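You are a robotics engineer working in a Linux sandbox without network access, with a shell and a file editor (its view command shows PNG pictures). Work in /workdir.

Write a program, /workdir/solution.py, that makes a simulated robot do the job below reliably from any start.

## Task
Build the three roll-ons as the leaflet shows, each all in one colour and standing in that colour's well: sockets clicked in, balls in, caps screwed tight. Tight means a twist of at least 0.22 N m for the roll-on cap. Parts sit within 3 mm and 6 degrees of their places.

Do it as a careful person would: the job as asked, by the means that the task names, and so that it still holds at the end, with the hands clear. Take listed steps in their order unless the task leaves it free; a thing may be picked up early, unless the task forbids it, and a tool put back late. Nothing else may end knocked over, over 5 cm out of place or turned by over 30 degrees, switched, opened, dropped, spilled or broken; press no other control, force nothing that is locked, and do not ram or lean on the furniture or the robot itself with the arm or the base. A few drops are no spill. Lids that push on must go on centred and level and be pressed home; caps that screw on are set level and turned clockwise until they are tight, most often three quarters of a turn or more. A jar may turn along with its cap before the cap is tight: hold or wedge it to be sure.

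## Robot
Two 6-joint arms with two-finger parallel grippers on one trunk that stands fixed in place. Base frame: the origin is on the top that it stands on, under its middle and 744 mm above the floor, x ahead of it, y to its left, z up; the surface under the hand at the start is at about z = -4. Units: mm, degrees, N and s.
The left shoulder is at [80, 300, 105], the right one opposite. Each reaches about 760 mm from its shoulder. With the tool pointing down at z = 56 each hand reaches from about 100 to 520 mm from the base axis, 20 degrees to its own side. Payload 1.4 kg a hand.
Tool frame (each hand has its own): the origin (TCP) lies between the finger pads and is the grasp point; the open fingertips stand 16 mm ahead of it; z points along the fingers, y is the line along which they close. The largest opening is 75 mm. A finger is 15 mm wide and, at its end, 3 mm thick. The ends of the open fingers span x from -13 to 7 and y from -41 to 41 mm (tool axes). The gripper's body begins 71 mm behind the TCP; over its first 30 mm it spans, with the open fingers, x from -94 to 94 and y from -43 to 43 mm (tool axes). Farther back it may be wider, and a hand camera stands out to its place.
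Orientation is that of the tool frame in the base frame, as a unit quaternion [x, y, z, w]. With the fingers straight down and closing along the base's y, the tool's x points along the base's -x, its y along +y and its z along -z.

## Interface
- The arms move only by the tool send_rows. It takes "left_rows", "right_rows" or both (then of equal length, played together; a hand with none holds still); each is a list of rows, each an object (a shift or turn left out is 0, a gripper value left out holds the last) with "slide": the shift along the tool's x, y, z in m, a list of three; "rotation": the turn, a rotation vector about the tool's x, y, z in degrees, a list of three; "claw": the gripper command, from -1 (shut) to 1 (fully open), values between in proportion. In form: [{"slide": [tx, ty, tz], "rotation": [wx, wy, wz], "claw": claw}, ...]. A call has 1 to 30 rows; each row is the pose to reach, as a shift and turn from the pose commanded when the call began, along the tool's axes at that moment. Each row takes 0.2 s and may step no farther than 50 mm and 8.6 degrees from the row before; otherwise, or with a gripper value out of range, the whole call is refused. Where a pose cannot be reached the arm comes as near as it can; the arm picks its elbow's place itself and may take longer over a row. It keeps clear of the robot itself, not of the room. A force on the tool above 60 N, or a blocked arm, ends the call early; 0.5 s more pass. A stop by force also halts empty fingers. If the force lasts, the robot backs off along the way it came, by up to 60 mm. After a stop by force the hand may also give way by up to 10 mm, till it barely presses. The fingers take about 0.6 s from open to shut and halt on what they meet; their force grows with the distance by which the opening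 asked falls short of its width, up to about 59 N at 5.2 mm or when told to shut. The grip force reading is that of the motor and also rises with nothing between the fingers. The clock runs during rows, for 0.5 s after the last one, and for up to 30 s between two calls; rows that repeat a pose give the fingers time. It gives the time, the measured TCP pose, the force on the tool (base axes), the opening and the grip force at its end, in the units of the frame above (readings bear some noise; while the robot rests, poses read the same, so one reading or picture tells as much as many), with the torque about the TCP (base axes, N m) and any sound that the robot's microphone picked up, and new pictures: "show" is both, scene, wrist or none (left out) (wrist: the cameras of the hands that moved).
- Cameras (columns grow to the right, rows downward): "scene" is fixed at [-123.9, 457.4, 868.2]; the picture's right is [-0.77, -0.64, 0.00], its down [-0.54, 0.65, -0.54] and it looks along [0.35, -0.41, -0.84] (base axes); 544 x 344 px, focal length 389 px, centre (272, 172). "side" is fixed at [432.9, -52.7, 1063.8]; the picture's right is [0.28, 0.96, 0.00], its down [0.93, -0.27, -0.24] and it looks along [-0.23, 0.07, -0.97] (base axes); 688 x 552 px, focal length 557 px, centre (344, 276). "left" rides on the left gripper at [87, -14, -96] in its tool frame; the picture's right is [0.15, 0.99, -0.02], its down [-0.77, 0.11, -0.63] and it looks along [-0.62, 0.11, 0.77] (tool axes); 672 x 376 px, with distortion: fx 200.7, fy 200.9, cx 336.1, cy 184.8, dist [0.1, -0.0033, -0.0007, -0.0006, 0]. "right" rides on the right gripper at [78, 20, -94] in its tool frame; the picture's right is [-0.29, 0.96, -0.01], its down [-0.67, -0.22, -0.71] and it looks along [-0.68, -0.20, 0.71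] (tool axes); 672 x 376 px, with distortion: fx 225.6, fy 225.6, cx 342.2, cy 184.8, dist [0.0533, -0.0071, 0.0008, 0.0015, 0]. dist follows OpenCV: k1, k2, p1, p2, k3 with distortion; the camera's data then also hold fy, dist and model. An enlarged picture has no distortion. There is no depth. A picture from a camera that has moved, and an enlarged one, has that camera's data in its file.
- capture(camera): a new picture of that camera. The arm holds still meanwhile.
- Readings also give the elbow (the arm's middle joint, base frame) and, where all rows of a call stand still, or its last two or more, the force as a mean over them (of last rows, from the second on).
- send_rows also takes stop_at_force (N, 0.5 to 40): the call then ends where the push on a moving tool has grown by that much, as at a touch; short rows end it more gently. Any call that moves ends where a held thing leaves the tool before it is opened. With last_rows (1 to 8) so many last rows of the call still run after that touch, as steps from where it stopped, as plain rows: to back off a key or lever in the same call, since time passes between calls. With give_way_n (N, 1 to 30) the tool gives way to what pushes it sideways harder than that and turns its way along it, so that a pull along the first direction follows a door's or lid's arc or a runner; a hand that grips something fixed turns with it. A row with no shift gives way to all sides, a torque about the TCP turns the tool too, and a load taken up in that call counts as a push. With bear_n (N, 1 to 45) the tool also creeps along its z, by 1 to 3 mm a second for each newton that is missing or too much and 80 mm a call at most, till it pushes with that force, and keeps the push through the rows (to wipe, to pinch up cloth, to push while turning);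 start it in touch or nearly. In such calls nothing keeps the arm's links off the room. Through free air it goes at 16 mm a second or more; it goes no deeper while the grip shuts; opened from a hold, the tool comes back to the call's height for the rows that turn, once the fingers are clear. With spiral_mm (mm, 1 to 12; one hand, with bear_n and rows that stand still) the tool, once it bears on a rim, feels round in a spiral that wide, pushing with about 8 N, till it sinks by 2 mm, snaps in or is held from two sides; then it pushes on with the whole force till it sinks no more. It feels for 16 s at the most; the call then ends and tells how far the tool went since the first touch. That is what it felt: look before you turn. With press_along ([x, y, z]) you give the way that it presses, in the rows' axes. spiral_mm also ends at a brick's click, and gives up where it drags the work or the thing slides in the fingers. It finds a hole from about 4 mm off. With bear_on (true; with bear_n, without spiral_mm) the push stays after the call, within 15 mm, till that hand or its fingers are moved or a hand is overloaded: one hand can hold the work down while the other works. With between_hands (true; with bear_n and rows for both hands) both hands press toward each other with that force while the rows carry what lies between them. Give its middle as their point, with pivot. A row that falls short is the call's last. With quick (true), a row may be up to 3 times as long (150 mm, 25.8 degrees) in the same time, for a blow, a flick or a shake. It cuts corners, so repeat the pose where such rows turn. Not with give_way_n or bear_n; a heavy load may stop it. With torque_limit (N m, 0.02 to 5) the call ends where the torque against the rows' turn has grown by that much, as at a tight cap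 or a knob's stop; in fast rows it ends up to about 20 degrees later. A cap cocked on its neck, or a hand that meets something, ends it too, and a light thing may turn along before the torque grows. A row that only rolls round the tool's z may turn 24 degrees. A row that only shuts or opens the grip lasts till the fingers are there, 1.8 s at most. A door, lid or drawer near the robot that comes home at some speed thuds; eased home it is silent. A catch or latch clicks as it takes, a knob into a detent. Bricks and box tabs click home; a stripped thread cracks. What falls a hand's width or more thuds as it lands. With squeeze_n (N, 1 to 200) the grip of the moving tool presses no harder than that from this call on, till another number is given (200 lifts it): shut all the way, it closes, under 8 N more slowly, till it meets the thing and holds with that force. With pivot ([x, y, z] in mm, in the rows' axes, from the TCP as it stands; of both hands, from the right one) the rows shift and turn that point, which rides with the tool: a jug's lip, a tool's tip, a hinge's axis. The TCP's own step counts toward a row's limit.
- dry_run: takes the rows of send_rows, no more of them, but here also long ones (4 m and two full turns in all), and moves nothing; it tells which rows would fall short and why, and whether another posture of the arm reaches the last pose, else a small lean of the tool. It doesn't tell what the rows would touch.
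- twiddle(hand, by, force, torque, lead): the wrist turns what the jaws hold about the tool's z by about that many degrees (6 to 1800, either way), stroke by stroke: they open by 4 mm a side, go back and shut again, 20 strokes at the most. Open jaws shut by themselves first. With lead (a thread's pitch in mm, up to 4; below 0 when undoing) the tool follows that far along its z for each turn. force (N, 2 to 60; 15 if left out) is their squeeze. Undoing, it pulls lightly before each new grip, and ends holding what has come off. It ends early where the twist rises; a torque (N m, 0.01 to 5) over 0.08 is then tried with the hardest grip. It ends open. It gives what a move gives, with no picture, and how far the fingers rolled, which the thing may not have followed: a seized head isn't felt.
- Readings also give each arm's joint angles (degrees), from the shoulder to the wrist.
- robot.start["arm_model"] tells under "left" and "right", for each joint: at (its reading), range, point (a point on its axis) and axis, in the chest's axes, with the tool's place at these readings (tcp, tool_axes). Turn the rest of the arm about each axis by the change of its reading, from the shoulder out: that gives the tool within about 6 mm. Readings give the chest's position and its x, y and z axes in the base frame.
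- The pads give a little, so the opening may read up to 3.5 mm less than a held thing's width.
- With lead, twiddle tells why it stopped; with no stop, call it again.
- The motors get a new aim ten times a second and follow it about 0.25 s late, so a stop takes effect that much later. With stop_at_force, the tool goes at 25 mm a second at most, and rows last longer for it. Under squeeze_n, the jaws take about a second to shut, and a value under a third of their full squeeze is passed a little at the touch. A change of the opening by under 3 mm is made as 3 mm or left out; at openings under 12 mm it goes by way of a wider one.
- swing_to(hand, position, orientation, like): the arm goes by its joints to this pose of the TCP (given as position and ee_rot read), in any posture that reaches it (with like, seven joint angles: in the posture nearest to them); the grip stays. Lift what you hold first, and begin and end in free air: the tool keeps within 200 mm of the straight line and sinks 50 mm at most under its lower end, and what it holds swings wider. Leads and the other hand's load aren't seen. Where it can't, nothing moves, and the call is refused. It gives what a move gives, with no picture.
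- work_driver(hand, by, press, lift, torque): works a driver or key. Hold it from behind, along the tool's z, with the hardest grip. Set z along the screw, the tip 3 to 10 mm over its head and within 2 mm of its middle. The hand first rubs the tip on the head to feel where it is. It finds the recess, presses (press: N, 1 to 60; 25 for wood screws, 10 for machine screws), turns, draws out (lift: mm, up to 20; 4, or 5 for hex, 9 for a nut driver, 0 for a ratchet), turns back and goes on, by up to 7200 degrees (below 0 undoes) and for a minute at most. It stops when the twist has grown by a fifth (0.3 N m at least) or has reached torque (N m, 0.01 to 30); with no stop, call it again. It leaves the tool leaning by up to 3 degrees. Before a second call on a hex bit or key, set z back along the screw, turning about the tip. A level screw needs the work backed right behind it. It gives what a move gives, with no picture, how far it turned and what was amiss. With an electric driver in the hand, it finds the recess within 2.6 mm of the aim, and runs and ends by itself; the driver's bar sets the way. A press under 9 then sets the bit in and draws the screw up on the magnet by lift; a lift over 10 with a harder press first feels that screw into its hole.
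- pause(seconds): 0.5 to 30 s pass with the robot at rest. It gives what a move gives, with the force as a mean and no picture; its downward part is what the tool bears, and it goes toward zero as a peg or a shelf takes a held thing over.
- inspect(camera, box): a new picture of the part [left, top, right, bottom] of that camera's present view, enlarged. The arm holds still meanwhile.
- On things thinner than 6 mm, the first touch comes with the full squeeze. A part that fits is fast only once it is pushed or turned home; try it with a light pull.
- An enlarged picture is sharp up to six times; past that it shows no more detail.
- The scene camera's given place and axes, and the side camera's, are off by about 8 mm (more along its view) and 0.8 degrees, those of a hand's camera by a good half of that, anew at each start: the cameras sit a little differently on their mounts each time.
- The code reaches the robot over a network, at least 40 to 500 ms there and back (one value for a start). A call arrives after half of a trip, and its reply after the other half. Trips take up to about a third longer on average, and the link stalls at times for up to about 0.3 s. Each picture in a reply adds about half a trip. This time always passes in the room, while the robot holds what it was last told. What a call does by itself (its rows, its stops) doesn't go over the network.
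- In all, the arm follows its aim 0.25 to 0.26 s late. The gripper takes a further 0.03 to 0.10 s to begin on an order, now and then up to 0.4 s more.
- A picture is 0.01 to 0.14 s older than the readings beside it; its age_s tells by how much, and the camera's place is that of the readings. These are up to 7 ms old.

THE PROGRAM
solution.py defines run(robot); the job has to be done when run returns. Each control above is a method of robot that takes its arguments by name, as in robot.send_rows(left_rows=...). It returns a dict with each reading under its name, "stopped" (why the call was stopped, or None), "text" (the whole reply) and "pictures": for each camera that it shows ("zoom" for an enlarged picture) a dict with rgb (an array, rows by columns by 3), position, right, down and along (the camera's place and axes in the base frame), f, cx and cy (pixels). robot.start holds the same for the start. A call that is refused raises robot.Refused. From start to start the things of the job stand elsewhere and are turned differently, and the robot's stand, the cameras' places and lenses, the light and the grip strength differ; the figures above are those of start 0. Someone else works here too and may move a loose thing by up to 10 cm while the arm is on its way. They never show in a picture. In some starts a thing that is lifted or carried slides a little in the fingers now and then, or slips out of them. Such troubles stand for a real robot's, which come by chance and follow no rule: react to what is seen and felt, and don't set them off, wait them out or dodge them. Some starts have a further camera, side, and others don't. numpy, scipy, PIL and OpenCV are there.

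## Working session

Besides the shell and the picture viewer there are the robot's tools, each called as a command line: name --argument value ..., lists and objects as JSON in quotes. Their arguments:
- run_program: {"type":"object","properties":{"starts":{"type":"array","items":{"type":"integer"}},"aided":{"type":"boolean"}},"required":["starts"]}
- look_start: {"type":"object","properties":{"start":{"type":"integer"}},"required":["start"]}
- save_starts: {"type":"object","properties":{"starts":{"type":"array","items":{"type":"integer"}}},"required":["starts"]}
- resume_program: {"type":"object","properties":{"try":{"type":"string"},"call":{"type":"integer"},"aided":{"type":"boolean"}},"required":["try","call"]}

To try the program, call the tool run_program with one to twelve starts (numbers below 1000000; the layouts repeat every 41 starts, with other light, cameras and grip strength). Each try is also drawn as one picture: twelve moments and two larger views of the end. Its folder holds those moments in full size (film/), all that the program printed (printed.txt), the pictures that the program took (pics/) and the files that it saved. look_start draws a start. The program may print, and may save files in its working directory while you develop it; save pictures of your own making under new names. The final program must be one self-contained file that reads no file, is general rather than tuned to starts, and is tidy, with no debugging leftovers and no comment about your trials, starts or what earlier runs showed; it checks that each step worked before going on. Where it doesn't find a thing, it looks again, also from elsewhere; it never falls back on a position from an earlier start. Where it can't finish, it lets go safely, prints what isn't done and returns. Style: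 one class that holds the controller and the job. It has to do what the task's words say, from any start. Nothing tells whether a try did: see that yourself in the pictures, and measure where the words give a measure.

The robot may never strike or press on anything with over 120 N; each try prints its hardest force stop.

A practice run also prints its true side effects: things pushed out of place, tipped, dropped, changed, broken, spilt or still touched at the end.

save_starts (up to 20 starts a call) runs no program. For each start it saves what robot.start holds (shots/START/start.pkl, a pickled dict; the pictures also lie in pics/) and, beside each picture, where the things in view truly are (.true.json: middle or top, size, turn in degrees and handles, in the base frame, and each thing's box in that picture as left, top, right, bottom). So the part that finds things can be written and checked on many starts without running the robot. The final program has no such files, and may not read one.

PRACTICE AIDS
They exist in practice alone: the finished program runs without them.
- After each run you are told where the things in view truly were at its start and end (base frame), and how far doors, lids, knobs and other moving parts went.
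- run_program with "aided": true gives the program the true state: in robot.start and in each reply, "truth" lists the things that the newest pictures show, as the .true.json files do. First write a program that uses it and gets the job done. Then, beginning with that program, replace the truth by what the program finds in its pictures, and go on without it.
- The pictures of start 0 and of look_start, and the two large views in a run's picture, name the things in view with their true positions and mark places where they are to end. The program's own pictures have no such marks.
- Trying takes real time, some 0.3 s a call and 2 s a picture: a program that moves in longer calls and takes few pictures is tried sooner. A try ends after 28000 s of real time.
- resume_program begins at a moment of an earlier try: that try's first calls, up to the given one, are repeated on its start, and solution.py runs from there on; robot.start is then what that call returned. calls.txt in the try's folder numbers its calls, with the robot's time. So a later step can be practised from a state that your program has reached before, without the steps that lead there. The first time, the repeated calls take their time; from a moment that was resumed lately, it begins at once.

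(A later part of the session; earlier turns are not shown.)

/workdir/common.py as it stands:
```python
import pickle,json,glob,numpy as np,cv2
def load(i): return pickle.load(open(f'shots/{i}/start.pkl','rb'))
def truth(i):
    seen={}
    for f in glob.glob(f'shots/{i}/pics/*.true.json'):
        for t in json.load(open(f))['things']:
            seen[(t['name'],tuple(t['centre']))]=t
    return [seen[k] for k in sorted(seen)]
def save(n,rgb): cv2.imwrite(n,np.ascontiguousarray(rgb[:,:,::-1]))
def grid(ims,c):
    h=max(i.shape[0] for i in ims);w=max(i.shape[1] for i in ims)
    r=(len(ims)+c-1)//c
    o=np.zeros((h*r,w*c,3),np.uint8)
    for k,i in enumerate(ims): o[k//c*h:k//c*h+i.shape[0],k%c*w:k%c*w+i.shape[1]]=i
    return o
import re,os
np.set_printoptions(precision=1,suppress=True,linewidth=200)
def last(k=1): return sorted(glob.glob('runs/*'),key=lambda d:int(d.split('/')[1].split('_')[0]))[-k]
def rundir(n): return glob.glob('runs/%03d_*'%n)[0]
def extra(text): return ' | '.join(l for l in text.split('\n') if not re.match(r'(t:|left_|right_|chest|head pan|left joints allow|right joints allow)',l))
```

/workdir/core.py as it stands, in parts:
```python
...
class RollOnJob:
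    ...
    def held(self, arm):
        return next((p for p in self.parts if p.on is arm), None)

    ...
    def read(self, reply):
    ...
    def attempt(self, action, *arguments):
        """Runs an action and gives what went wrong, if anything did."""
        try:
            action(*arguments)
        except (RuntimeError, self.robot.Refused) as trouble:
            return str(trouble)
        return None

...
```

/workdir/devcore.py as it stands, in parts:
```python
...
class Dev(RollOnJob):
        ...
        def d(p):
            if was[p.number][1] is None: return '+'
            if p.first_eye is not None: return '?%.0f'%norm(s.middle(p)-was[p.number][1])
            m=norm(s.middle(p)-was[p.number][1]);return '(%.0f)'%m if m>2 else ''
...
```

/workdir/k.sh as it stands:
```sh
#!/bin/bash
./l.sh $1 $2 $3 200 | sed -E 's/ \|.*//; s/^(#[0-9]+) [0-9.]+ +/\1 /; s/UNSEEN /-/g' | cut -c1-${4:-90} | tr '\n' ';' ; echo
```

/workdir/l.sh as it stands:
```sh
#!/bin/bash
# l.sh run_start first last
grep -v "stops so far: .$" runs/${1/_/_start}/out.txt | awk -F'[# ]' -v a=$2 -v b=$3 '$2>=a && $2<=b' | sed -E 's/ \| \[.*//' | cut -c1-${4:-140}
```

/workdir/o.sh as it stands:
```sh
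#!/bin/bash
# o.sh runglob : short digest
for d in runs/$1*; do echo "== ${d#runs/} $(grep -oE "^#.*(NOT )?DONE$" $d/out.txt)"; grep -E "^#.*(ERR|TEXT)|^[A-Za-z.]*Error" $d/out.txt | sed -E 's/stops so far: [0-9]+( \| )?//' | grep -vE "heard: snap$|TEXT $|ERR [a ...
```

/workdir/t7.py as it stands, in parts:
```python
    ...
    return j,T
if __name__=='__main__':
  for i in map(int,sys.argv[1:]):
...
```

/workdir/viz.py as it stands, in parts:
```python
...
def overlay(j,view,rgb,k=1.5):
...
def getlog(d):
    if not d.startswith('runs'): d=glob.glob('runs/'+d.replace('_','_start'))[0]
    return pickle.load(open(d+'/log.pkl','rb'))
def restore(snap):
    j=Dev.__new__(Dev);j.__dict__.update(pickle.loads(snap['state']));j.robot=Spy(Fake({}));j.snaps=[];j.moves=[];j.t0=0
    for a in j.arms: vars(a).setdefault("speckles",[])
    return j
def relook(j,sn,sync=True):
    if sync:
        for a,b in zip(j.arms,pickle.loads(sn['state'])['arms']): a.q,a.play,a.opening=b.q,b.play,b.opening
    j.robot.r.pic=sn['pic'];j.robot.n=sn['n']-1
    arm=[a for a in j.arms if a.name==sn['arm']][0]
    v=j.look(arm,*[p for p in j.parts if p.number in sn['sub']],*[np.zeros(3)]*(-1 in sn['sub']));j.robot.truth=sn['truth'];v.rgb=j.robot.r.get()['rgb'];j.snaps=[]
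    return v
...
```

run_program --starts '[46,19,103,119,128,146,161,177,190,203,216,233]'

```text
start 46: the program ran to its end; ended at 1125 s after 601 calls; force stops 0; side effects: none; picture: runs/031_start46/film.png
truly, at the start (base frame, mm): marble holder middle [341.0, -21.0, 13.0], turned 95.0 degrees; roll-on bottle middle [363.0, 214.0, 38.0], turned -3.0 degrees; roller ball middle [312.0, -259.0, 20.0], turned 29.0 degrees; roll-on bottle middle [449.0, -322.0, 38.0], turned -147.0 degrees; roller ball middle [327.0, -335.0, 20.0], turned -22.0 degrees; roll-on bottle middle [449.0, -381.0, 38.0], turned -178.0 degrees; roller ball middle [342.0, -411.0, 20.0], turned -71.0 degrees; ball socket middle [276.0, 207.0, 15.0], turned -83.0 degrees; roll-on cap middle [353.0, 364.0, 27.0], turned 103.0 degrees; ball socket middle [227.0, 366.0, 15.0], turned 126.0 degrees; roll-on cap middle [416.0, -220.0, 27.0], turned 14.0 degrees; ball socket middle [230.0, 300.0, 15.0], turned -88.0 degrees; roll-on cap middle [360.0, 291.0, 27.0], turned -96.0 degrees; parts tray middle [384.0, -324.0, 6.0], turned -79.0 degrees; parts tray middle [307.0, 293.0, 6.0], turned -83.0 degrees; roll-on set leaflet middle [641.0, -36.0, 131.0], turned -85.0 degrees
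truly, at the end (base frame, mm): marble holder middle [341.0, -20.0, 13.0], turned 95.0 degrees; roll-on bottle middle [348.0, -102.0, 42.0], turned 28.0 degrees; roller ball middle [348.0, -102.0, 90.0], turned 93.0 degrees; roll-on bottle middle [341.0, -20.0, 42.0], turned -152.0 degrees; roller ball middle [341.0, -20.0, 90.0], turned 52.0 degrees; roll-on bottle middle [334.0, 61.0, 42.0], turned -47.0 degrees; roller ball middle [334.0, 61.0, 90.0], turned 70.0 degrees; ball socket middle [348.0, -102.0, 81.0], turned -74.0 degrees; roll-on cap middle [348.0, -102.0, 88.0], turned 117.0 degrees; ball socket middle [341.0, -20.0, 81.0], turned 122.0 degrees; roll-on cap middle [341.0, -20.0, 88.0], turned -158.0 degrees; ball socket middle [334.0, 61.0, 81.0], turned -107.0 degrees; roll-on cap middle [334.0, 61.0, 88.0], turned -12.0 degrees; parts tray middle [307.0, 293.0, 6.0], turned -83.0 degrees; parts tray middle [384.0, -326.0, 6.0], turned -79.0 degrees

start 19: the program ran to its end; ended at 1034 s after 689 calls; force stops 0; side effects: none; picture: runs/031_start19/film.png
truly, at the start (base frame, mm): marble holder middle [391.0, 49.0, 13.0], turned 144.0 degrees; roll-on bottle middle [445.0, -150.0, 36.0], turned -23.0 degrees; roller ball middle [343.0, -131.0, 19.0], turned 140.0 degrees; roll-on bottle middle [454.0, -295.0, 36.0], turned 159.0 degrees; roller ball middle [329.0, -238.0, 19.0], turned -12.0 degrees; roll-on bottle middle [434.0, 345.0, 36.0], turned -137.0 degrees; roller ball middle [330.0, -321.0, 19.0], turned 164.0 degrees; ball socket middle [321.0, 372.0, 15.0], turned -127.0 degrees; roll-on cap middle [463.0, 292.0, 26.0], turned 16.0 degrees; ball socket middle [338.0, 271.0, 15.0], turned -1.0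 degrees; roll-on cap middle [452.0, -214.0, 26.0], turned -32.0 degrees; ball socket middle [324.0, 433.0, 15.0], turned -147.0 degrees; roll-on cap middle [467.0, 425.0, 26.0], turned 53.0 degrees; parts tray middle [391.0, -237.0, 6.0], turned -90.0 degrees; parts tray middle [387.0, 363.0, 6.0], turned -90.0 degrees; roll-on set leaflet middle [640.0, 64.0, 132.0], turned -90.0 degrees
truly, at the end (base frame, mm): marble holder middle [391.0, 50.0, 13.0], turned 144.0 degrees; roll-on bottle middle [453.0, 5.0, 40.0], turned -20.0 degrees; roller ball middle [453.0, 5.0, 85.0], turned -179.0 degrees; roll-on bottle middle [391.0, 50.0, 40.0], turned 126.0 degrees; roller ball middle [328.0, 94.0, 85.0], turned 66.0 degrees; roll-on bottle middle [328.0, 94.0, 40.0], turned -84.0 degrees; roller ball middle [391.0, 50.0, 86.0], turned -118.0 degrees; ball socket middle [453.0, 5.0, 77.0], turned -160.0 degrees; roll-on cap middle [453.0, 5.0, 84.0], turned -113.0 degrees; ball socket middle [391.0, 50.0, 77.0], turned 55.0 degrees; roll-on cap middle [391.0, 50.0, 84.0], turned -122.0 degrees; ball socket middle [328.0, 94.0, 77.0], turned -176.0 degrees; roll-on cap middle [328.0, 94.0, 84.0], turned -87.0 degrees; parts tray middle [387.0, 363.0, 6.0], turned -90.0 degrees; parts tray middle [391.0, -237.0, 6.0], turned -90.0 degrees

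start 103: the program ran to its end; ended at 1212 s after 711 calls; force stops 0; side effects: none; picture: runs/031_start103/film.png
truly, at the start (base frame, mm): marble holder middle [383.0, -107.0, 7.0], turned -169.0 degrees; roll-on bottle middle [424.0, 258.0, 29.0], turned 179.0 degrees; roller ball middle [300.0, -243.0, 13.0], turned 168.0 degrees; roll-on bottle middle [441.0, 172.0, 29.0], turned 130.0 degrees; roller ball middle [297.0, -324.0, 13.0], turned 152.0 degrees; roll-on bottle middle [435.0, 343.0, 29.0], turned -131.0 degrees; roller ball middle [295.0, -404.0, 13.0], turned -60.0 degrees; ball socket middle [314.0, 259.0, 9.0], turned 139.0 degrees; roll-on cap middle [431.0, -416.0, 19.0], turned -15.0 degrees; ball socket middle [285.0, 367.0, 9.0], turned -85.0 degrees; roll-on cap middle [427.0, -341.0, 19.0], turned -59.0 degrees; ball socket middle [320.0, 208.0, 9.0], turned 129.0 degrees; roll-on cap middle [436.0, -223.0, 19.0], turned -134.0 degrees; parts tray middle [369.0, 278.0, 1.0], turned -93.0 degrees; parts tray middle [359.0, -326.0, 1.0], turned -92.0 degrees; roll-on set leaflet middle [619.0, -34.0, 127.0], turned -92.0 degrees
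truly, at the end (base frame, mm): marble holder middle [386.0, -113.0, 7.0], turned -169.0 degrees; roll-on bottle middle [456.0, -99.0, 32.0], turned 179.0 degrees; roller ball middle [386.0, -112.0, 75.0], turned -127.0 degrees; roll-on bottle middle [386.0, -112.0, 32.0], turned 159.0 degrees; roll-on bottle middle [316.0, -126.0, 32.0], turned 118.0 degrees; roller ball middle [316.0, -126.0, 75.0], turned 61.0 degrees; ball socket middle [456.0, -99.0, 67.0], turned 171.0 degrees; roll-on cap middle [456.0, -99.0, 73.0], turned -139.0 degrees; ball socket middle [386.0, -112.0, 67.0], turned -105.0 degrees; roll-on cap middle [386.0, -112.0, 73.0], turned 153.0 degrees; ball socket middle [316.0, -126.0, 67.0], turned 150.0 degrees; roll-on cap middle [316.0, -126.0, 73.0], turned 63.0 degrees; parts tray middle [359.0, -326.0, 1.0], turned -92.0 degrees; parts tray middle [369.0, 278.0, 1.0], turned -93.0 degrees

start 119: the program ran to its end; ended at 987 s after 628 calls; force stops 0; side effects: none; picture: runs/031_start119/film.png
truly, at the start (base frame, mm): marble holder middle [423.0, 76.0, 10.0], turned -125.0 degrees; roll-on bottle middle [465.0, 445.0, 33.0], turned -63.0 degrees; roller ball middle [232.0, -146.0, 16.0], turned -41.0 degrees; roll-on bottle middle [350.0, -300.0, 33.0], turned -174.0 degrees; roller ball middle [227.0, -227.0, 16.0], turned 107.0 degrees; roll-on bottle middle [417.0, 265.0, 33.0], turned 148.0 degrees; roller ball middle [222.0, -308.0, 16.0], turned -40.0 degrees; ball socket middle [275.0, 346.0, 12.0], turned 91.0 degrees; roll-on cap middle [451.0, 366.0, 23.0], turned -88.0 degrees; ball socket middle [289.0, 395.0, 12.0], turned 156.0 degrees; roll-on cap middle [357.0, -214.0, 23.0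], turned 42.0 degrees; ball socket middle [305.0, 480.0, 12.0], turned -131.0 degrees; roll-on cap middle [383.0, -155.0, 23.0], turned 46.0 degrees; parts tray middle [367.0, 382.0, 4.0], turned -104.0 degrees; parts tray middle [291.0, -231.0, 4.0], turned -94.0 degrees; roll-on set leaflet middle [656.0, 89.0, 129.0], turned -94.0 degrees
truly, at the end (base frame, mm): marble holder middle [423.0, 76.0, 10.0], turned -125.0 degrees; roll-on bottle middle [466.0, 137.0, 37.0], turned -91.0 degrees; roller ball middle [466.0, 137.0, 81.0], turned 18.0 degrees; roll-on bottle middle [423.0, 77.0, 37.0], turned -86.0 degrees; roller ball middle [380.0, 15.0, 81.0], turned -179.0 degrees; roll-on bottle middle [380.0, 15.0, 37.0], turned 138.0 degrees; roller ball middle [423.0, 77.0, 81.0], turned 90.0 degrees; roll-on cap middle [466.0, 137.0, 80.0], turned 45.0 degrees; roll-on cap middle [423.0, 77.0, 80.0], turned -126.0 degrees; ball socket middle [380.0, 15.0, 73.0], turned 177.0 degrees; roll-on cap middle [380.0, 15.0, 80.0], turned -119.0 degrees; parts tray middle [291.0, -231.0, 4.0], turned -94.0 degrees; parts tray middle [367.0, 382.0, 4.0], turned -104.0 degrees

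start 128: the program ran to its end; ended at 1104 s after 620 calls; force stops 0; side effects: none; picture: runs/031_start128/film.png
truly, at the start (base frame, mm): marble holder middle [341.0, -21.0, 13.0], turned 95.0 degrees; roll-on bottle middle [363.0, 214.0, 38.0], turned -3.0 degrees; roller ball middle [312.0, -259.0, 20.0], turned 29.0 degrees; roll-on bottle middle [449.0, -322.0, 38.0], turned -147.0 degrees; roller ball middle [327.0, -335.0, 20.0], turned -22.0 degrees; roll-on bottle middle [449.0, -381.0, 38.0], turned -178.0 degrees; roller ball middle [342.0, -411.0, 20.0], turned -71.0 degrees; ball socket middle [276.0, 207.0, 15.0], turned -83.0 degrees; roll-on cap middle [353.0, 364.0, 27.0], turned 103.0 degrees; ball socket middle [227.0, 366.0, 15.0], turned 126.0 degrees; roll-on cap middle [416.0, -220.0, 27.0], turned 14.0 degrees; ball socket middle [230.0, 300.0, 15.0], turned -88.0 degrees; roll-on cap middle [360.0, 291.0, 27.0], turned -96.0 degrees; parts tray middle [384.0, -324.0, 6.0], turned -79.0 degrees; parts tray middle [307.0, 293.0, 6.0], turned -83.0 degrees; roll-on set leaflet middle [641.0, -36.0, 131.0], turned -85.0 degrees
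truly, at the end (base frame, mm): marble holder middle [340.0, -21.0, 13.0], turned 95.0 degrees; roll-on bottle middle [347.0, -102.0, 42.0], turned 29.0 degrees; roll-on bottle middle [341.0, -22.0, 42.0], turned -154.0 degrees; roller ball middle [341.0, -22.0, 90.0], turned 50.0 degrees; roll-on bottle middle [333.0, 59.0, 42.0], turned -44.0 degrees; roller ball middle [333.0, 59.0, 90.0], turned 73.0 degrees; ball socket middle [347.0, -102.0, 81.0], turned -74.0 degrees; roll-on cap middle [347.0, -102.0, 88.0], turned 119.0 degrees; ball socket middle [341.0, -22.0, 81.0], turned 30.0 degrees; roll-on cap middle [341.0, -22.0, 88.0], turned -161.0 degrees; ball socket middle [333.0, 59.0, 81.0], turned -105.0 degrees; roll-on cap middle [333.0, 59.0, 88.0], turned -11.0 degrees; parts tray middle [307.0, 293.0, 6.0], turned -83.0 degrees; parts tray middle [384.0, -324.0, 6.0], turned -79.0 degrees

start 146: the program ran to its end; ended at 894 s after 582 calls; force stops 0; side effects: none; picture: runs/031_start146/film.png
truly, at the start (base frame, mm): marble holder middle [325.0, -80.0, 13.0], turned -96.0 degrees; roll-on bottle middle [342.0, -428.0, 36.0], turned 73.0 degrees; roller ball middle [214.0, -316.0, 19.0], turned 51.0 degrees; roll-on bottle middle [355.0, -340.0, 36.0], turned -118.0 degrees; roller ball middle [256.0, -379.0, 19.0], turned 18.0 degrees; roll-on bottle middle [347.0, 136.0, 36.0], turned -137.0 degrees; roller ball middle [226.0, -447.0, 19.0], turned -48.0 degrees; ball socket middle [264.0, 314.0, 15.0], turned -134.0 degrees; roll-on cap middle [382.0, 302.0, 26.0], turned -49.0 degrees; ball socket middle [278.0, 216.0, 15.0], turned 171.0 degrees; roll-on cap middle [360.0, 217.0, 26.0], turned 6.0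 degrees; ball socket middle [245.0, 141.0, 15.0], turned -38.0 degrees; roll-on cap middle [309.0, -497.0, 26.0], turned 98.0 degrees; parts tray middle [313.0, 213.0, 6.0], turned -99.0 degrees; parts tray middle [283.0, -400.0, 6.0], turned -100.0 degrees; roll-on set leaflet middle [605.0, -94.0, 132.0], turned -93.0 degrees
truly, at the end (base frame, mm): marble holder middle [325.0, -81.0, 13.0], turned -96.0 degrees; roll-on bottle middle [334.0, -5.0, 41.0], turned 162.0 degrees; roll-on bottle middle [325.0, -80.0, 41.0], turned 28.0 degrees; roll-on bottle middle [317.0, -157.0, 41.0], turned -158.0 degrees; roller ball middle [325.0, -80.0, 86.0], turned 100.0 degrees; ball socket middle [334.0, -5.0, 78.0], turned -93.0 degrees; roll-on cap middle [334.0, -5.0, 84.0], turned 174.0 degrees; ball socket middle [325.0, -80.0, 78.0], turned -153.0 degrees; roll-on cap middle [325.0, -80.0, 84.0], turned -100.0 degrees; ball socket middle [317.0, -157.0, 78.0], turned 34.0 degrees; roll-on cap middle [317.0, -157.0, 84.0], turned 128.0 degrees; parts tray middle [283.0, -400.0, 6.0], turned -100.0 degrees; parts tray middle [313.0, 213.0, 6.0], turned -99.0 degrees

start 161: the program ran to its end; ended at 915 s after 592 calls; force stops 0; side effects: none; picture: runs/031_start161/film.png
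truly, at the start (base frame, mm): marble holder middle [332.0, -66.0, 6.0], turned -165.0 degrees; roll-on bottle middle [334.0, 437.0, 28.0], turned 54.0 degrees; roller ball middle [208.0, -226.0, 12.0], turned 73.0 degrees; roll-on bottle middle [372.0, 288.0, 28.0], turned 160.0 degrees; roller ball middle [212.0, -302.0, 12.0], turned -103.0 degrees; roll-on bottle middle [370.0, 379.0, 28.0], turned 63.0 degrees; roller ball middle [216.0, -378.0, 12.0], turned -129.0 degrees; ball socket middle [255.0, 342.0, 9.0], turned 91.0 degrees; roll-on cap middle [341.0, -383.0, 19.0], turned 21.0 degrees; ball socket middle [230.0, 406.0, 9.0], turned 20.0 degrees; roll-on cap middle [351.0, -204.0, 19.0], turned 140.0 degrees; ball socket middle [269.0, 274.0, 9.0], turned 49.0 degrees; roll-on cap middle [349.0, -286.0, 19.0], turned -125.0 degrees; parts tray middle [315.0, 343.0, 1.0], turned -76.0 degrees; parts tray middle [272.0, -299.0, 1.0], turned -87.0 degrees; roll-on set leaflet middle [570.0, -26.0, 126.0], turned -85.0 degrees
truly, at the end (base frame, mm): marble holder middle [332.0, -67.0, 6.0], turned -165.0 degrees; roll-on bottle middle [400.0, -49.0, 32.0], turned -148.0 degrees; roller ball middle [263.0, -84.0, 74.0], turned -168.0 degrees; roll-on bottle middle [332.0, -66.0, 32.0], turned -94.0 degrees; roller ball middle [400.0, -49.0, 73.0], turned 14.0 degrees; roll-on bottle middle [263.0, -84.0, 32.0], turned -19.0 degrees; roller ball middle [332.0, -66.0, 73.0], turned 35.0 degrees; ball socket middle [400.0, -49.0, 66.0], turned 39.0 degrees; roll-on cap middle [400.0, -49.0, 72.0], turned -64.0 degrees; ball socket middle [332.0, -66.0, 66.0], turned -29.0 degrees; roll-on cap middle [332.0, -66.0, 72.0], turned 24.0 degrees; ball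 socket middle [263.0, -84.0, 66.0], turned 122.0 degrees; roll-on cap middle [263.0, -84.0, 72.0], turned 128.0 degrees; parts tray middle [272.0, -299.0, 1.0], turned -87.0 degrees; parts tray middle [315.0, 343.0, 1.0], turned -76.0 degrees

start 177: the program ran to its end; ended at 1000 s after 610 calls; force stops 0; side effects: none; picture: runs/031_start177/film.png
truly, at the start (base frame, mm): marble holder middle [326.0, -52.0, 11.0], turned -158.0 degrees; roll-on bottle middle [388.0, -309.0, 33.0], turned 83.0 degrees; roller ball middle [249.0, -324.0, 17.0], turned 59.0 degrees; roll-on bottle middle [354.0, -401.0, 33.0], turned 14.0 degrees; roller ball middle [250.0, -412.0, 17.0], turned -89.0 degrees; roll-on bottle middle [387.0, 277.0, 33.0], turned -103.0 degrees; roller ball middle [252.0, -500.0, 17.0], turned -89.0 degrees; ball socket middle [256.0, 108.0, 14.0], turned 35.0 degrees; roll-on cap middle [354.0, 92.0, 23.0], turned 51.0 degrees; ball socket middle [257.0, 297.0, 14.0], turned -83.0 degrees; roll-on cap middle [366.0, -501.0, 23.0], turned -44.0 degrees; ball socket middle [248.0, 224.0, 14.0], turned -97.0 degrees; roll-on cap middle [387.0, 168.0, 23.0], turned -47.0 degrees; parts tray middle [305.0, 200.0, 5.0], turned -95.0 degrees; parts tray middle [311.0, -411.0, 5.0], turned -89.0 degrees; roll-on set leaflet middle [598.0, 3.0, 131.0], turned -84.0 degrees
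truly, at the end (base frame, mm): marble holder middle [325.0, -52.0, 11.0], turned -159.0 degrees; roll-on bottle middle [392.0, -26.0, 37.0], turned 100.0 degrees; roll-on bottle middle [325.0, -52.0, 37.0], turned 124.0 degrees; roller ball middle [258.0, -77.0, 79.0], turned -2.0 degrees; roll-on bottle middle [258.0, -77.0, 37.0], turned 163.0 degrees; roller ball middle [325.0, -52.0, 79.0], turned 49.0 degrees; ball socket middle [392.0, -26.0, 72.0], turned 46.0 degrees; roll-on cap middle [392.0, -26.0, 78.0], turned 9.0 degrees; ball socket middle [325.0, -52.0, 72.0], turned -27.0 degrees; roll-on cap middle [325.0, -52.0, 78.0], turned 4.0 degrees; ball socket middle [258.0, -77.0, 72.0], turned -138.0 degrees; roll-on cap middle [258.0, -77.0, 78.0], turned 177.0 degrees; parts tray middle [305.0, 200.0, 5.0], turned -95.0 degrees; parts tray middle [311.0, -411.0, 5.0], turned -89.0 degrees

start 190: the program ran to its end; ended at 1143 s after 659 calls; force stops 0; side effects: none; picture: runs/031_start190/film.png
truly, at the start (base frame, mm): marble holder middle [376.0, 132.0, 10.0], turned 71.0 degrees; roll-on bottle middle [408.0, -114.0, 32.0], turned -130.0 degrees; roller ball middle [292.0, -120.0, 16.0], turned 52.0 degrees; roll-on bottle middle [390.0, 352.0, 32.0], turned 86.0 degrees; roller ball middle [309.0, -205.0, 16.0], turned -147.0 degrees; roll-on bottle middle [365.0, 445.0, 32.0], turned 121.0 degrees; roller ball middle [326.0, -290.0, 16.0], turned 158.0 degrees; ball socket middle [261.0, 431.0, 12.0], turned 159.0 degrees; roll-on cap middle [355.0, 520.0, 22.0], turned -128.0 degrees; ball socket middle [296.0, 351.0, 12.0], turned -71.0 degrees; roll-on cap middle [397.0, -188.0, 22.0], turned 51.0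 degrees; ball socket middle [224.0, 485.0, 12.0], turned -155.0 degrees; roll-on cap middle [427.0, -268.0, 22.0], turned -92.0 degrees; parts tray middle [309.0, 444.0, 4.0], turned -71.0 degrees; parts tray middle [364.0, -194.0, 4.0], turned -79.0 degrees
truly, at the end (base frame, mm): marble holder middle [376.0, 131.0, 10.0], turned 71.0 degrees; roll-on bottle middle [353.0, 65.0, 36.0], turned 27.0 degrees; roll-on bottle middle [376.0, 132.0, 36.0], turned 44.0 degrees; roll-on bottle middle [398.0, 198.0, 36.0], turned 160.0 degrees; roll-on cap middle [353.0, 65.0, 76.0], turned 16.0 degrees; roll-on cap middle [376.0, 132.0, 76.0], turned -154.0 degrees; roll-on cap middle [398.0, 198.0, 76.0], turned -176.0 degrees; parts tray middle [309.0, 444.0, 4.0], turned -71.0 degrees; parts tray middle [364.0, -194.0, 4.0], turned -79.0 degrees

start 203: the program ran to its end; ended at 1157 s after 744 calls; force stops 0; side effects: rollons cap pink is still touched; picture: runs/031_start203/film.png
truly, at the start (base frame, mm): marble holder middle [370.0, -64.0, 12.0], turned 90.0 degrees; roll-on bottle middle [373.0, -320.0, 36.0], turned -178.0 degrees; roller ball middle [261.0, -249.0, 18.0], turned 95.0 degrees; roll-on bottle middle [428.0, 312.0, 36.0], turned -106.0 degrees; roller ball middle [236.0, -344.0, 18.0], turned -142.0 degrees; roll-on bottle middle [404.0, -256.0, 36.0], turned 174.0 degrees; roller ball middle [252.0, -402.0, 18.0], turned 59.0 degrees; ball socket middle [299.0, 229.0, 14.0], turned 144.0 degrees; roll-on cap middle [423.0, 237.0, 25.0], turned 39.0 degrees; ball socket middle [293.0, 175.0, 14.0], turned -3.0 degrees; roll-on cap middle [367.0, -397.0, 25.0], turned -88.0 degrees; ball socket middle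 [345.0, 307.0, 14.0], turned 17.0 degrees; roll-on cap middle [423.0, 134.0, 25.0], turned -101.0 degrees; parts tray middle [373.0, 230.0, 4.0], turned -96.0 degrees; parts tray middle [317.0, -329.0, 4.0], turned -93.0 degrees; roll-on set leaflet middle [657.0, -45.0, 130.0], turned -99.0 degrees
truly, at the end (base frame, mm): marble holder middle [370.0, -64.0, 12.0], turned 90.0 degrees; roll-on bottle middle [219.0, -320.0, 80.0], turned -38.0 degrees; roller ball middle [369.0, 16.0, 88.0], turned 125.0 degrees; roll-on bottle middle [370.0, -65.0, 40.0], turned -175.0 degrees; roller ball middle [225.0, -322.0, 127.0], turned -19.0 degrees; roll-on bottle middle [369.0, 16.0, 40.0], turned -149.0 degrees; roller ball middle [370.0, -65.0, 88.0], turned 144.0 degrees; ball socket middle [224.0, -322.0, 119.0], turned -175.0 degrees; roll-on cap middle [225.0, -322.0, 131.0], turned -41.0 degrees; ball socket middle [370.0, -65.0, 80.0], turned -5.0 degrees; roll-on cap middle [367.0, -397.0, 25.0], turned -88.0 degrees; ball socket middle [369.0, 16.0, 80.0], turned -28.0 degrees; roll-on cap middle [423.0, 134.0, 25.0], turned -101.0 degrees; parts tray middle [317.0, -330.0, 4.0], turned -93.0 degrees; parts tray middle [373.0, 230.0, 4.0], turned -96.0 degrees

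start 216: the program ran to its end; ended at 1036 s after 683 calls; force stops 0; side effects: none; picture: runs/031_start216/film.png
truly, at the start (base frame, mm): marble holder middle [426.0, 42.0, 9.0], turned 64.0 degrees; roll-on bottle middle [401.0, -200.0, 31.0], turned -34.0 degrees; roller ball middle [273.0, -161.0, 15.0], turned -89.0 degrees; roll-on bottle middle [370.0, -280.0, 31.0], turned -81.0 degrees; roller ball middle [260.0, -238.0, 15.0], turned 139.0 degrees; roll-on bottle middle [413.0, 310.0, 31.0], turned 159.0 degrees; roller ball middle [246.0, -315.0, 15.0], turned 113.0 degrees; ball socket middle [342.0, 479.0, 11.0], turned -38.0 degrees; roll-on cap middle [428.0, 376.0, 21.0], turned 48.0 degrees; ball socket middle [330.0, 394.0, 11.0], turned 49.0 degrees; roll-on cap middle [441.0, 441.0, 21.0], turned -118.0 degrees; ball socket middle [310.0, 331.0, 11.0], turned -41.0 degrees; roll-on cap middle [351.0, -340.0, 21.0], turned 85.0 degrees; parts tray middle [382.0, 389.0, 3.0], turned -98.0 degrees; parts tray middle [322.0, -249.0, 3.0], turned -100.0 degrees; roll-on set leaflet middle [645.0, 8.0, 128.0], turned -97.0 degrees
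truly, at the end (base frame, mm): marble holder middle [425.0, 42.0, 9.0], turned 64.0 degrees; roll-on bottle middle [394.0, -23.0, 35.0], turned 37.0 degrees; roller ball middle [457.0, 108.0, 78.0], turned -6.0 degrees; roll-on bottle middle [425.0, 43.0, 35.0], turned -16.0 degrees; roller ball middle [425.0, 43.0, 78.0], turned -122.0 degrees; roll-on bottle middle [457.0, 108.0, 35.0], turned -175.0 degrees; roller ball middle [394.0, -23.0, 78.0], turned -124.0 degrees; ball socket middle [394.0, -23.0, 70.0], turned 38.0 degrees; roll-on cap middle [394.0, -23.0, 76.0], turned -156.0 degrees; ball socket middle [425.0, 43.0, 70.0], turned 125.0 degrees; roll-on cap middle [425.0, 43.0, 76.0], turned -179.0 degrees; ball socket middle [457.0, 108.0, 70.0], turned 69.0 degrees; roll-on cap middle [457.0, 108.0, 76.0], turned 28.0 degrees; parts tray middle [322.0, -249.0, 3.0], turned -100.0 degrees; parts tray middle [382.0, 389.0, 3.0], turned -98.0 degrees

start 233: the program ran to its end; ended at 992 s after 629 calls; force stops 1, the hardest at 64 N; side effects: none; picture: runs/031_start233/film.png
truly, at the start (base frame, mm): marble holder middle [445.0, 60.0, 9.0], turned -55.0 degrees; roll-on bottle middle [373.0, 247.0, 32.0], turned -145.0 degrees; roller ball middle [241.0, -233.0, 15.0], turned -124.0 degrees; roll-on bottle middle [411.0, -325.0, 32.0], turned -111.0 degrees; roller ball middle [279.0, -287.0, 15.0], turned -159.0 degrees; roll-on bottle middle [375.0, 416.0, 32.0], turned -166.0 degrees; roller ball middle [303.0, -364.0, 15.0], turned -166.0 degrees; ball socket middle [222.0, 299.0, 11.0], turned -17.0 degrees; roll-on cap middle [382.0, -158.0, 21.0], turned -106.0 degrees; ball socket middle [229.0, 385.0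, 11.0], turned 54.0 degrees; roll-on cap middle [359.0, 352.0, 21.0], turned -35.0 degrees; ball socket middle [211.0, 244.0, 11.0], turned -87.0 degrees; roll-on cap middle [414.0, -225.0, 21.0], turned -172.0 degrees; parts tray middle [339.0, -269.0, 2.0], turned -73.0 degrees; parts tray middle [293.0, 330.0, 2.0], turned -86.0 degrees; roll-on set leaflet middle [658.0, 75.0, 127.0], turned -88.0 degrees
truly, at the end (base frame, mm): marble holder middle [445.0, 60.0, 9.0], turned -55.0 degrees; roll-on bottle middle [401.0, 122.0, 36.0], turned -126.0 degrees; roller ball middle [445.0, 60.0, 81.0], turned -93.0 degrees; roll-on bottle middle [445.0, 60.0, 36.0], turned -7.0 degrees; roller ball middle [489.0, -1.0, 81.0], turned -75.0 degrees; roll-on bottle middle [489.0, -2.0, 36.0], turned 152.0 degrees; roller ball middle [401.0, 122.0, 81.0], turned -61.0 degrees; roll-on cap middle [401.0, 122.0, 79.0], turned -158.0 degrees; ball socket middle [445.0, 60.0, 73.0], turned 18.0 degrees; roll-on cap middle [445.0, 60.0, 79.0], turned -152.0 degrees; ball socket middle [489.0, -2.0, 73.0], turned 11.0 degrees; roll-on cap middle [489.0, -2.0, 79.0], turned 160.0 degrees; parts tray middle [293.0, 330.0, 2.0], turned -86.0 degrees; parts tray middle [339.0, -269.0, 2.0], turned -73.0 degrees
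```

```bash
cd /workdir && ./o.sh 031 150 10
```

```text
== 031_start103 #711 1211.5 DONE
#173 heard: snap | stopped in row 3 (left hand): the arm was blocked
#314 stopped in row 3 (right hand): the held thing left the tool
== 031_start119 #628 986.7 DONE
== 031_start128 #620 1104.0 DONE
== 031_start146 #582 894.3 DONE
== 031_start161 #592 915.3 DONE
== 031_start177 #610 1000.1 DONE
#162 something has been moved #192
== 031_start19 #689 1034.0 DONE
#226 stopped in row 6 (right hand): the held thing left the tool
#347 something has been moved
== 031_start190 #659 1142.5 DONE
#41 the pink bottle is not to be seen
#413 it does not go on
== 031_start203 
#311 the thread has not caught
#319 the pink well is not to be seen
#378 not found: pink well #440 #500 #560 #621 #682 #744
SystemError: too many errors
== 031_start216 #683 1036.0 DONE
#278 stopped in row 5 (left hand): the held thing left the tool
== 031_start233 #629 992.4 DONE
#157 heard: snap | stopped in row 3 (left hand): the force on the tool passed its limit at 64 N (the readings are from after the stop)
== 031_start46 #601 1124.5 DONE
#107 something has been moved
```

```bash
cd /workdir && ./k.sh 031_203 290 330 80; echo; ./k.sh 031_190 395 430 80; echo; ./k.sh 031_190 30 55 80; cat sh.py
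```

```text
#290 look l f337 pwe gwe pbo gbo pso gso wba pca gca -wba gap0.09;#290 off pca [ 1.2 0.7 35.1] tilt 0.2 F [0. 0.5 0.4] w 48.0;#294 look l f337 pwe gwe pbo gbo pso gso wba pca gca -wba gap0.11;#294 off pca [ 0.4 0.2 34.1] tilt 0.1 F [-0.3 1.4 -0.7] w 48.0;#294 off pca [ 0.4 0.2 34.1] tilt 0.1 F [-0.3 1.4 -0.7] w 48.0;#295 off pca [ 0.1 -0.1 8.1] tilt 0.1 F [ 3.4 -2. 2.6] w 48.0;#299 look l f475 pwe pbo pca gca;#299 off pca [0.1 0.1 6.4] tilt 0.9;#299 MARK pca real 435 cpu 40;#299 off pca [0. 0.1 6.4] tilt 0.3;#299 plan pca right 62.9 [8. 0.] lean 8 ;#303 look r f230 pwe gwe bwe pbo gbo bbo gso bso wba wba pca bca;#305 look r f643 pwe gwe pbo gbo gso pca;#306 grip pca -1.8;#307 loosen pca held 1.0;#307 look r f469 pwe gwe pbo gbo pso gso wba pca gap0.52;#308 twist -70 of -70 [-0.1 0. 10.5];#311 agree 0.937;#311 agree 0.934;#311 ERR advance the thread has not caught;#312 MARK pca real 467 cpu 41;#315 loosen pca held 13.5;#315 look r f391 bwe bbo bso pca(14) -pwe -pbo -pso -wba gap10.25;#316 look r f230 bwe bbo bso wba pca gap0.17;#318 look r f963 -pwe;#319 look r f230 bwe bbo bso wba pca bca gap0.16;#319 ERR advance the pink well is not to be seen;#320 MARK pca real 487 cpu 43;#322 look r f230 gwe bwe gbo bbo gso bso wba wba pca(2) bca gap0.27;#323 look r f974;#324 look r f1855 pca gap0.06;#326 look r f230 gwe bwe gbo bbo gso bso wba pca gap0.21;#327 look r f1007;#328 look r f1405;#330 look r f230 gwe bwe gbo bbo gso bso wba wba pca bca gap0.18;

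#400 look l f415 pwe gwe pbo gbo gso wba pca gca gap0.21;#400 off pbo [-3.1 -3.6 36.3] tilt 1.0 F [ 1.6 -1.6 1. ] w 42.5;#405 look l f436 pwe gwe pbo gbo gso wba pca gca gap0.09;#405 off pbo [-0.2 3.8 20.9] tilt 0.4 F [ 1.9 -1.6 0.6] w 42.5;#410 look l f434 pwe gwe pbo gbo gso wba pca gca gap0.09;#410 off pbo [-1.2 1.2 20.5] tilt 0.3 F [-2.7 1.5 -0.2] w 42.5;#412 look l f425 pwe gwe pbo gbo gso wba pca gca gap0.09;#412 off pbo [-0.4 -0.8 21.9] tilt 0.2 F [-0.5 1.7 -0.2] w 42.5;#412 off pbo [-0.4 -0.8 21.9] tilt 0.2 F [-0.5 1.7 -0.2] w 42.5;#413 off pbo [ 3.4 -3.1 17.2] tilt 1.8 F [ 1.3 0. 11.1] w 42.5;#413 ERR advance it does not go on;#414 MARK pbo real 808 cpu 49;#414 off pca [-0. -0. 0.] tilt 0.1;#416 look l f395 pwe gwe pbo gbo gso wba pca gca bca gap0.11;#416 off pbo [ 2.7 -2.8 36.6] tilt 0.7 F [ 2.4 -1.6 0.5] w 42.5;#419 look l f423 pwe gwe pbo gbo gso wba pca gca gap0.08;#419 off pbo [-0.3 -0.9 22.8] tilt 0.3 F [-2.3 1.5 -0.4] w 42.5;#423 look l f427 pwe gwe pbo gbo gso wba pca gca gap0.09;#423 off pbo [ 0.8 -0. 21. ] tilt 0.1 F [ 1.9 -1.3 0.5] w 42.5;#423 off pbo [ 0.8 -0. 21. ] tilt 0.1 F [ 1.9 -1.3 0.5] w 42.5;#424 off pbo [-0.6 0.4 -0.4] tilt 0.2 F [ 0.8 -1.3 2.7] w 42.5;#428 look l f604 pwe gwe pbo gbo gso pca;#428 off pbo [-0.2 0.7 0.2] tilt 0.5;#428 off pbo [-0.1 0.5 0. ] tilt 0.4;#428 MARK gca real 834 cpu 51;#428 plan gca right 39.5 [32. 0.] lean 32 LOOSE;

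#31 look r f238 pbo wba wba gca bca;#33 look r f238 pwe gwe pbo wba wba gca bca;#34 left base [-9.1 -1.3 -0.7] [ 0.4 -0.8] off [-0.1 0.4 -0. -2.7 -0.5 2.5] play;#34 right base [-1. -1.8 -2.7] [-0. -0.4] off [-0.4 -0.5 0.1 -0.8 -0.9 1.5] play;#34 table -1.2 size 0.864 pwe[354 61 12] gwe[377 128 11] bwe[400 194 12] pbo[ 40;#34 MARK pbo real 58 cpu 10;#34 plan pbo right 53.1 [8. 0.] lean 8 ;#37 look r f238 pwe gwe bwe gca bca;#38 look r f886 gca -pbo;#40 look r f937 gca -pbo;#41 look r f238 pwe gwe bwe gca bca;#41 ERR advance the pink bottle is not to be seen;#41 MARK pbo real 69 cpu 13;#43 look r f238 pwe gwe bwe pbo+ gca bca;#45 look r f975 pbo?1 gca;#47 look r f1304 pbo;#47 plan pbo right 54.4 [0. 0.] lean 0 ;#49 look r f238 pwe gwe bwe pbo wba wba wba gca bca;#52 look r f739 pbo gca;#53 grip pbo -1.1;#55 loosen pbo held 2.5;#55 look r f740 pbo(2) gca gap1.22;
# sh.py run n n n ... : re-run those looks from their logged states and show overlays
from viz import *; import sys
want=list(map(int,sys.argv[2:]));ims=[]
for s in getlog(sys.argv[1])[0]:
    if s['k']=='look' and s['n'] in want:
        j=restore(s);v=relook(j,s);print(j.robot.out[-1]);rgb=np.uint8(255*(v.rgb/255.)**0.7)
        im=overlay(j,v,rgb,1.0 if len(want)>2 else 1.4);cv2.putText(im,str(s['n']),(5,20),0,0.7,(0,255,255),2);ims.append(im)
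save('tmp/a.png',grid(ims,min(len(ims),2 if len(ims)<5 else 3)))
```

```bash
cd /workdir && ls runs/031_start203/pics | grep -E "^(30[0-9]|31[0-6])" | tr '\n' ' '; grep -h "agree" runs/0[23]*/out.txt | awk '{print $4}' | paste - - | awk '{printf "%.3f\n",$2-$1}' | sort -n | awk '{a[NR]=$1}END{print NR; for(i=1;i<=14;i++)printf "%s ",a[i]; print "... median",a[int(NR/2)]}'; grep -l "thread has not" runs/*/out.txt
```

```text
300_zoom.json 300_zoom.png 310_zoom.json 310_zoom.png 314_left.json 314_left.png 316_zoom.json 316_zoom.png 97
-0.003 0.009 0.010 0.012 0.012 0.013 0.015 0.015 0.015 0.016 0.016 0.017 0.018 0.018 ... median 0.023
runs/025_start23/out.txt
runs/031_start203/out.txt
```

```bash
cd /workdir && export OMP_NUM_THREADS=1 && grep -E "^(30[5-9]|31[0-9])" runs/031_start203/calls.txt | cut -c1-100; ./o.sh 025_start23; python3 sh.py 031_203 307 315 316 >/dev/null; python3 - <<'P'
from viz import *
a=cv2.imread('tmp/a.png');b=cv2.imread('runs/031_start203/pics/310_zoom.png');a[376:,672:]=b;cv2.imwrite('tmp/a.png',a)
P
```

```text
305 469.9 s inspect
306 472.0 s send_rows
307 472.1 s inspect
308 476.1 s send_rows
309 477.3 s send_rows
310 479.4 s send_rows
311 479.5 s inspect
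312 480.9 s send_rows
313 487.6 s send_rows
314 490.5 s send_rows
315 490.6 s inspect
316 491.1 s capture
317 493.0 s send_rows
318 493.1 s inspect
319 493.5 s capture
== 025_start23 #587 977.5 DONE
#500 the thread has not caught #513Traceback (most recent call last):
  File "<stdin>", line 2, in <module>
ValueError: could not broadcast input array from shape (378,672,3) into shape (380,672,3)
```

View /workdir/tmp/a.png

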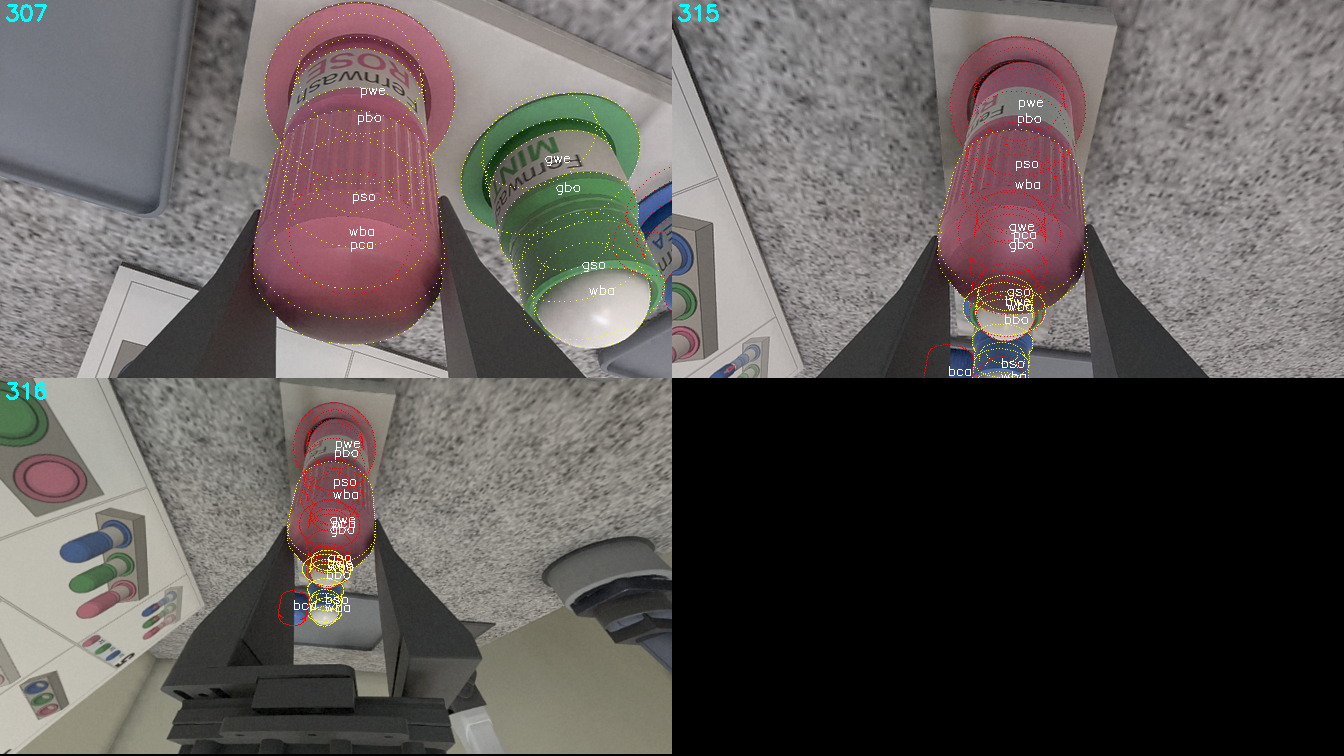

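```bash
cd /workdir && export OMP_NUM_THREADS=1 && cat runs/031_start203/pics/310_zoom.json | head -c 700; echo; cat common.py; cat > t38.py <<'P'
from viz import *
import json,sys
def load(d,n):
    """state just before the check picture (call n)"""
    D=glob.glob('runs/'+d.replace('_','_start'))[0];S,M=getlog(d)
    s=[s for s in S if s['k']=='look' and s['n']<n][-1];j=restore(s);relook(j,s)
    arm=[a for a in j.arms if a.name==s['arm']][0];m=[m for m in M if m['n']<n and m['arm']==arm.name][-1];arm.q=m['q'];arm.play=m['way']
    f=glob.glob(D+'/pics/%03d_*.json'%(n-1))[0];p=json.load(open(f));p['rgb']=cv2.imread(f[:-4]+'png')[...,::-1].copy()
    p={k:(np.array(v) if isinstance(v,list) else v) for k,v in p.items()}
    rgb=p['rgb'];p['rgb']=cv2.imencode('.png',rgb)[1];j.robot.r.pic=p
    return j,arm,rgb
if __name__=='__main__':
    j,arm,rgb=load('031_203',311);cap=j.held(arm);ims=[];A=j.agreement
    def ag(v,c):
        ims.append(overlay(j,v,rgb,1.4));t=A(v,c);print(t);return t
    j.agreement=ag;j.follow=lambda *a,**k:0
    print(j.attempt(j.lift_roll_on,arm,cap));save('tmp/a.png',grid(ims,2))
P
python3 t38.py
```

```text
{"position": [412.4, 97.0, 230.1], "right": [0.8343, -0.5484, 0.0564], "down": [-0.4392, -0.5994, 0.6692], "along": [-0.3332, -0.5832, -0.741], "f": 866.8, "cx": 320.1, "cy": 352.4, "age_s": 0.037}
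import pickle,json,glob,numpy as np,cv2
def load(i): return pickle.load(open(f'shots/{i}/start.pkl','rb'))
def truth(i):
    seen={}
    for f in glob.glob(f'shots/{i}/pics/*.true.json'):
        for t in json.load(open(f))['things']:
            seen[(t['name'],tuple(t['centre']))]=t
    return [seen[k] for k in sorted(seen)]
def save(n,rgb): cv2.imwrite(n,np.ascontiguousarray(rgb[:,:,::-1]))
def grid(ims,c):
    h=max(i.shape[0] for i in ims);w=max(i.shape[1] for i in ims)
    r=(len(ims)+c-1)//c
    o=np.zeros((h*r,w*c,3),np.uint8)
    for k,i in enumerate(ims): o[k//c*h:k//c*h+i.shape[0],k%c*w:k%c*w+i.shape[1]]=i
    return o
import re,os
np.set_printoptions(precision=1,suppress=True,linewidth=200)
def last(k=1): return sorted(glob.glob('runs/*'),key=lambda d:int(d.split('/')[1].split('_')[0]))[-k]
def rundir(n): return glob.glob('runs/%03d_*'%n)[0]
def extra(text): return ' | '.join(l for l in text.split('\n') if not re.match(r'(t:|left_|right_|chest|head pan|left joints allow|right joints allow)',l))
0.5403911564625851
0.5388321995464853Traceback (most recent call last):
  File "/workdir/t38.py", line 17, in <module>
    print(j.attempt(j.lift_roll_on,arm,cap));save('tmp/a.png',grid(ims,2))
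          ~~~~~~~~~^^^^^^^^^^^^^^^^^^^^^^^^
  File "/workdir/devcore.py", line 1837, in attempt
    if s.robot.errs>8 or time.time()-s.t0>2400: raise SystemError('too many errors')
                                                ^^^^^^^^^^^^^^^^^^^^^^^^^^^^^^^^^^^^
SystemError: too many errors
```

View /workdir/tmp/a.png

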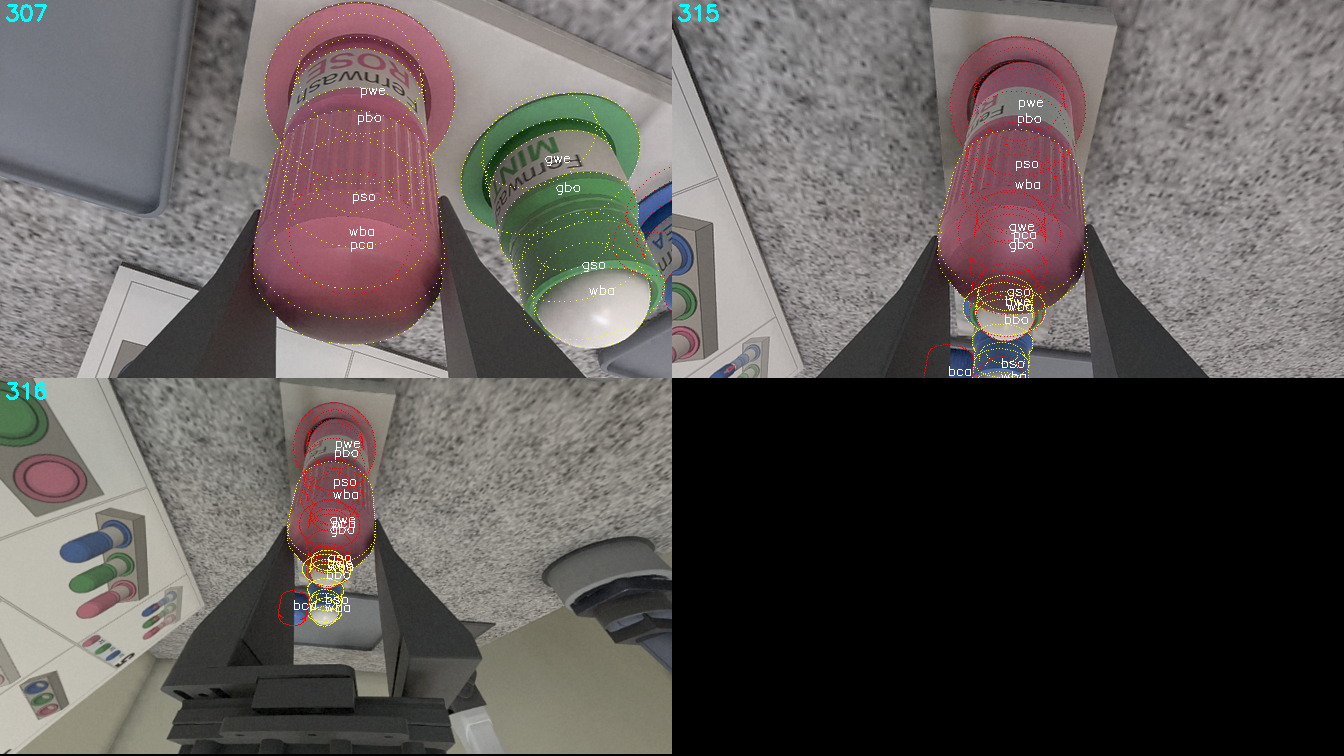

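```bash
cd /workdir && export OMP_NUM_THREADS=1 && ls runs/031_start203/pics | head -8 | tr '\n' ' '; ls runs/031_start203/pics/*.png | wc -l; grep -cE "inspect|capture" runs/031_start203/calls.txt; ls runs/031_start203/pics | tail -1
python3 - <<'P'
s=open('t38.py').read()
s=s.replace("f=glob.glob(D+'/pics/%03d_*.json'%(n-1))[0]","k=sum(1 for l in open(D+'/calls.txt') if l.split()[0].isdigit() and int(l.split()[0])<=n and l.split()[-1] in('inspect','capture'));f=glob.glob(D+'/pics/%03d_*.json'%k)[0]")
s=s.replace("j.agreement=ag;","j.t0=time.time();j.agreement=ag;")
open('t38.py','w').write(s)
P
python3 t38.py
```

```text
000_left.json 000_left.png 000_right.json 000_right.png 000_scene.json 000_scene.png 000_side.json 000_side.png 345
341
800_left.pngTraceback (most recent call last):
  File "/workdir/t38.py", line 13, in <module>
    j,arm,rgb=load('031_203',311);cap=j.held(arm);ims=[];A=j.agreement
              ~~~~^^^^^^^^^^^^^^^
  File "/workdir/t38.py", line 8, in load
    k=sum(1 for l in open(D+'/calls.txt') if l.split()[0].isdigit() and int(l.split()[0])<=n and l.split()[-1] in('inspect','capture'));f=glob.glob(D+'/pics/%03d_*.json'%k)[0];p=json.load(open(f));p['rgb']=cv2.imread(f[:-4]+'png')[...,::-1].copy()
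                                                                                                                                          ~~~~~~~~~~~~~~~~~~~~~~~~~~~~~~~~~~^^^
IndexError: list index out of range
```

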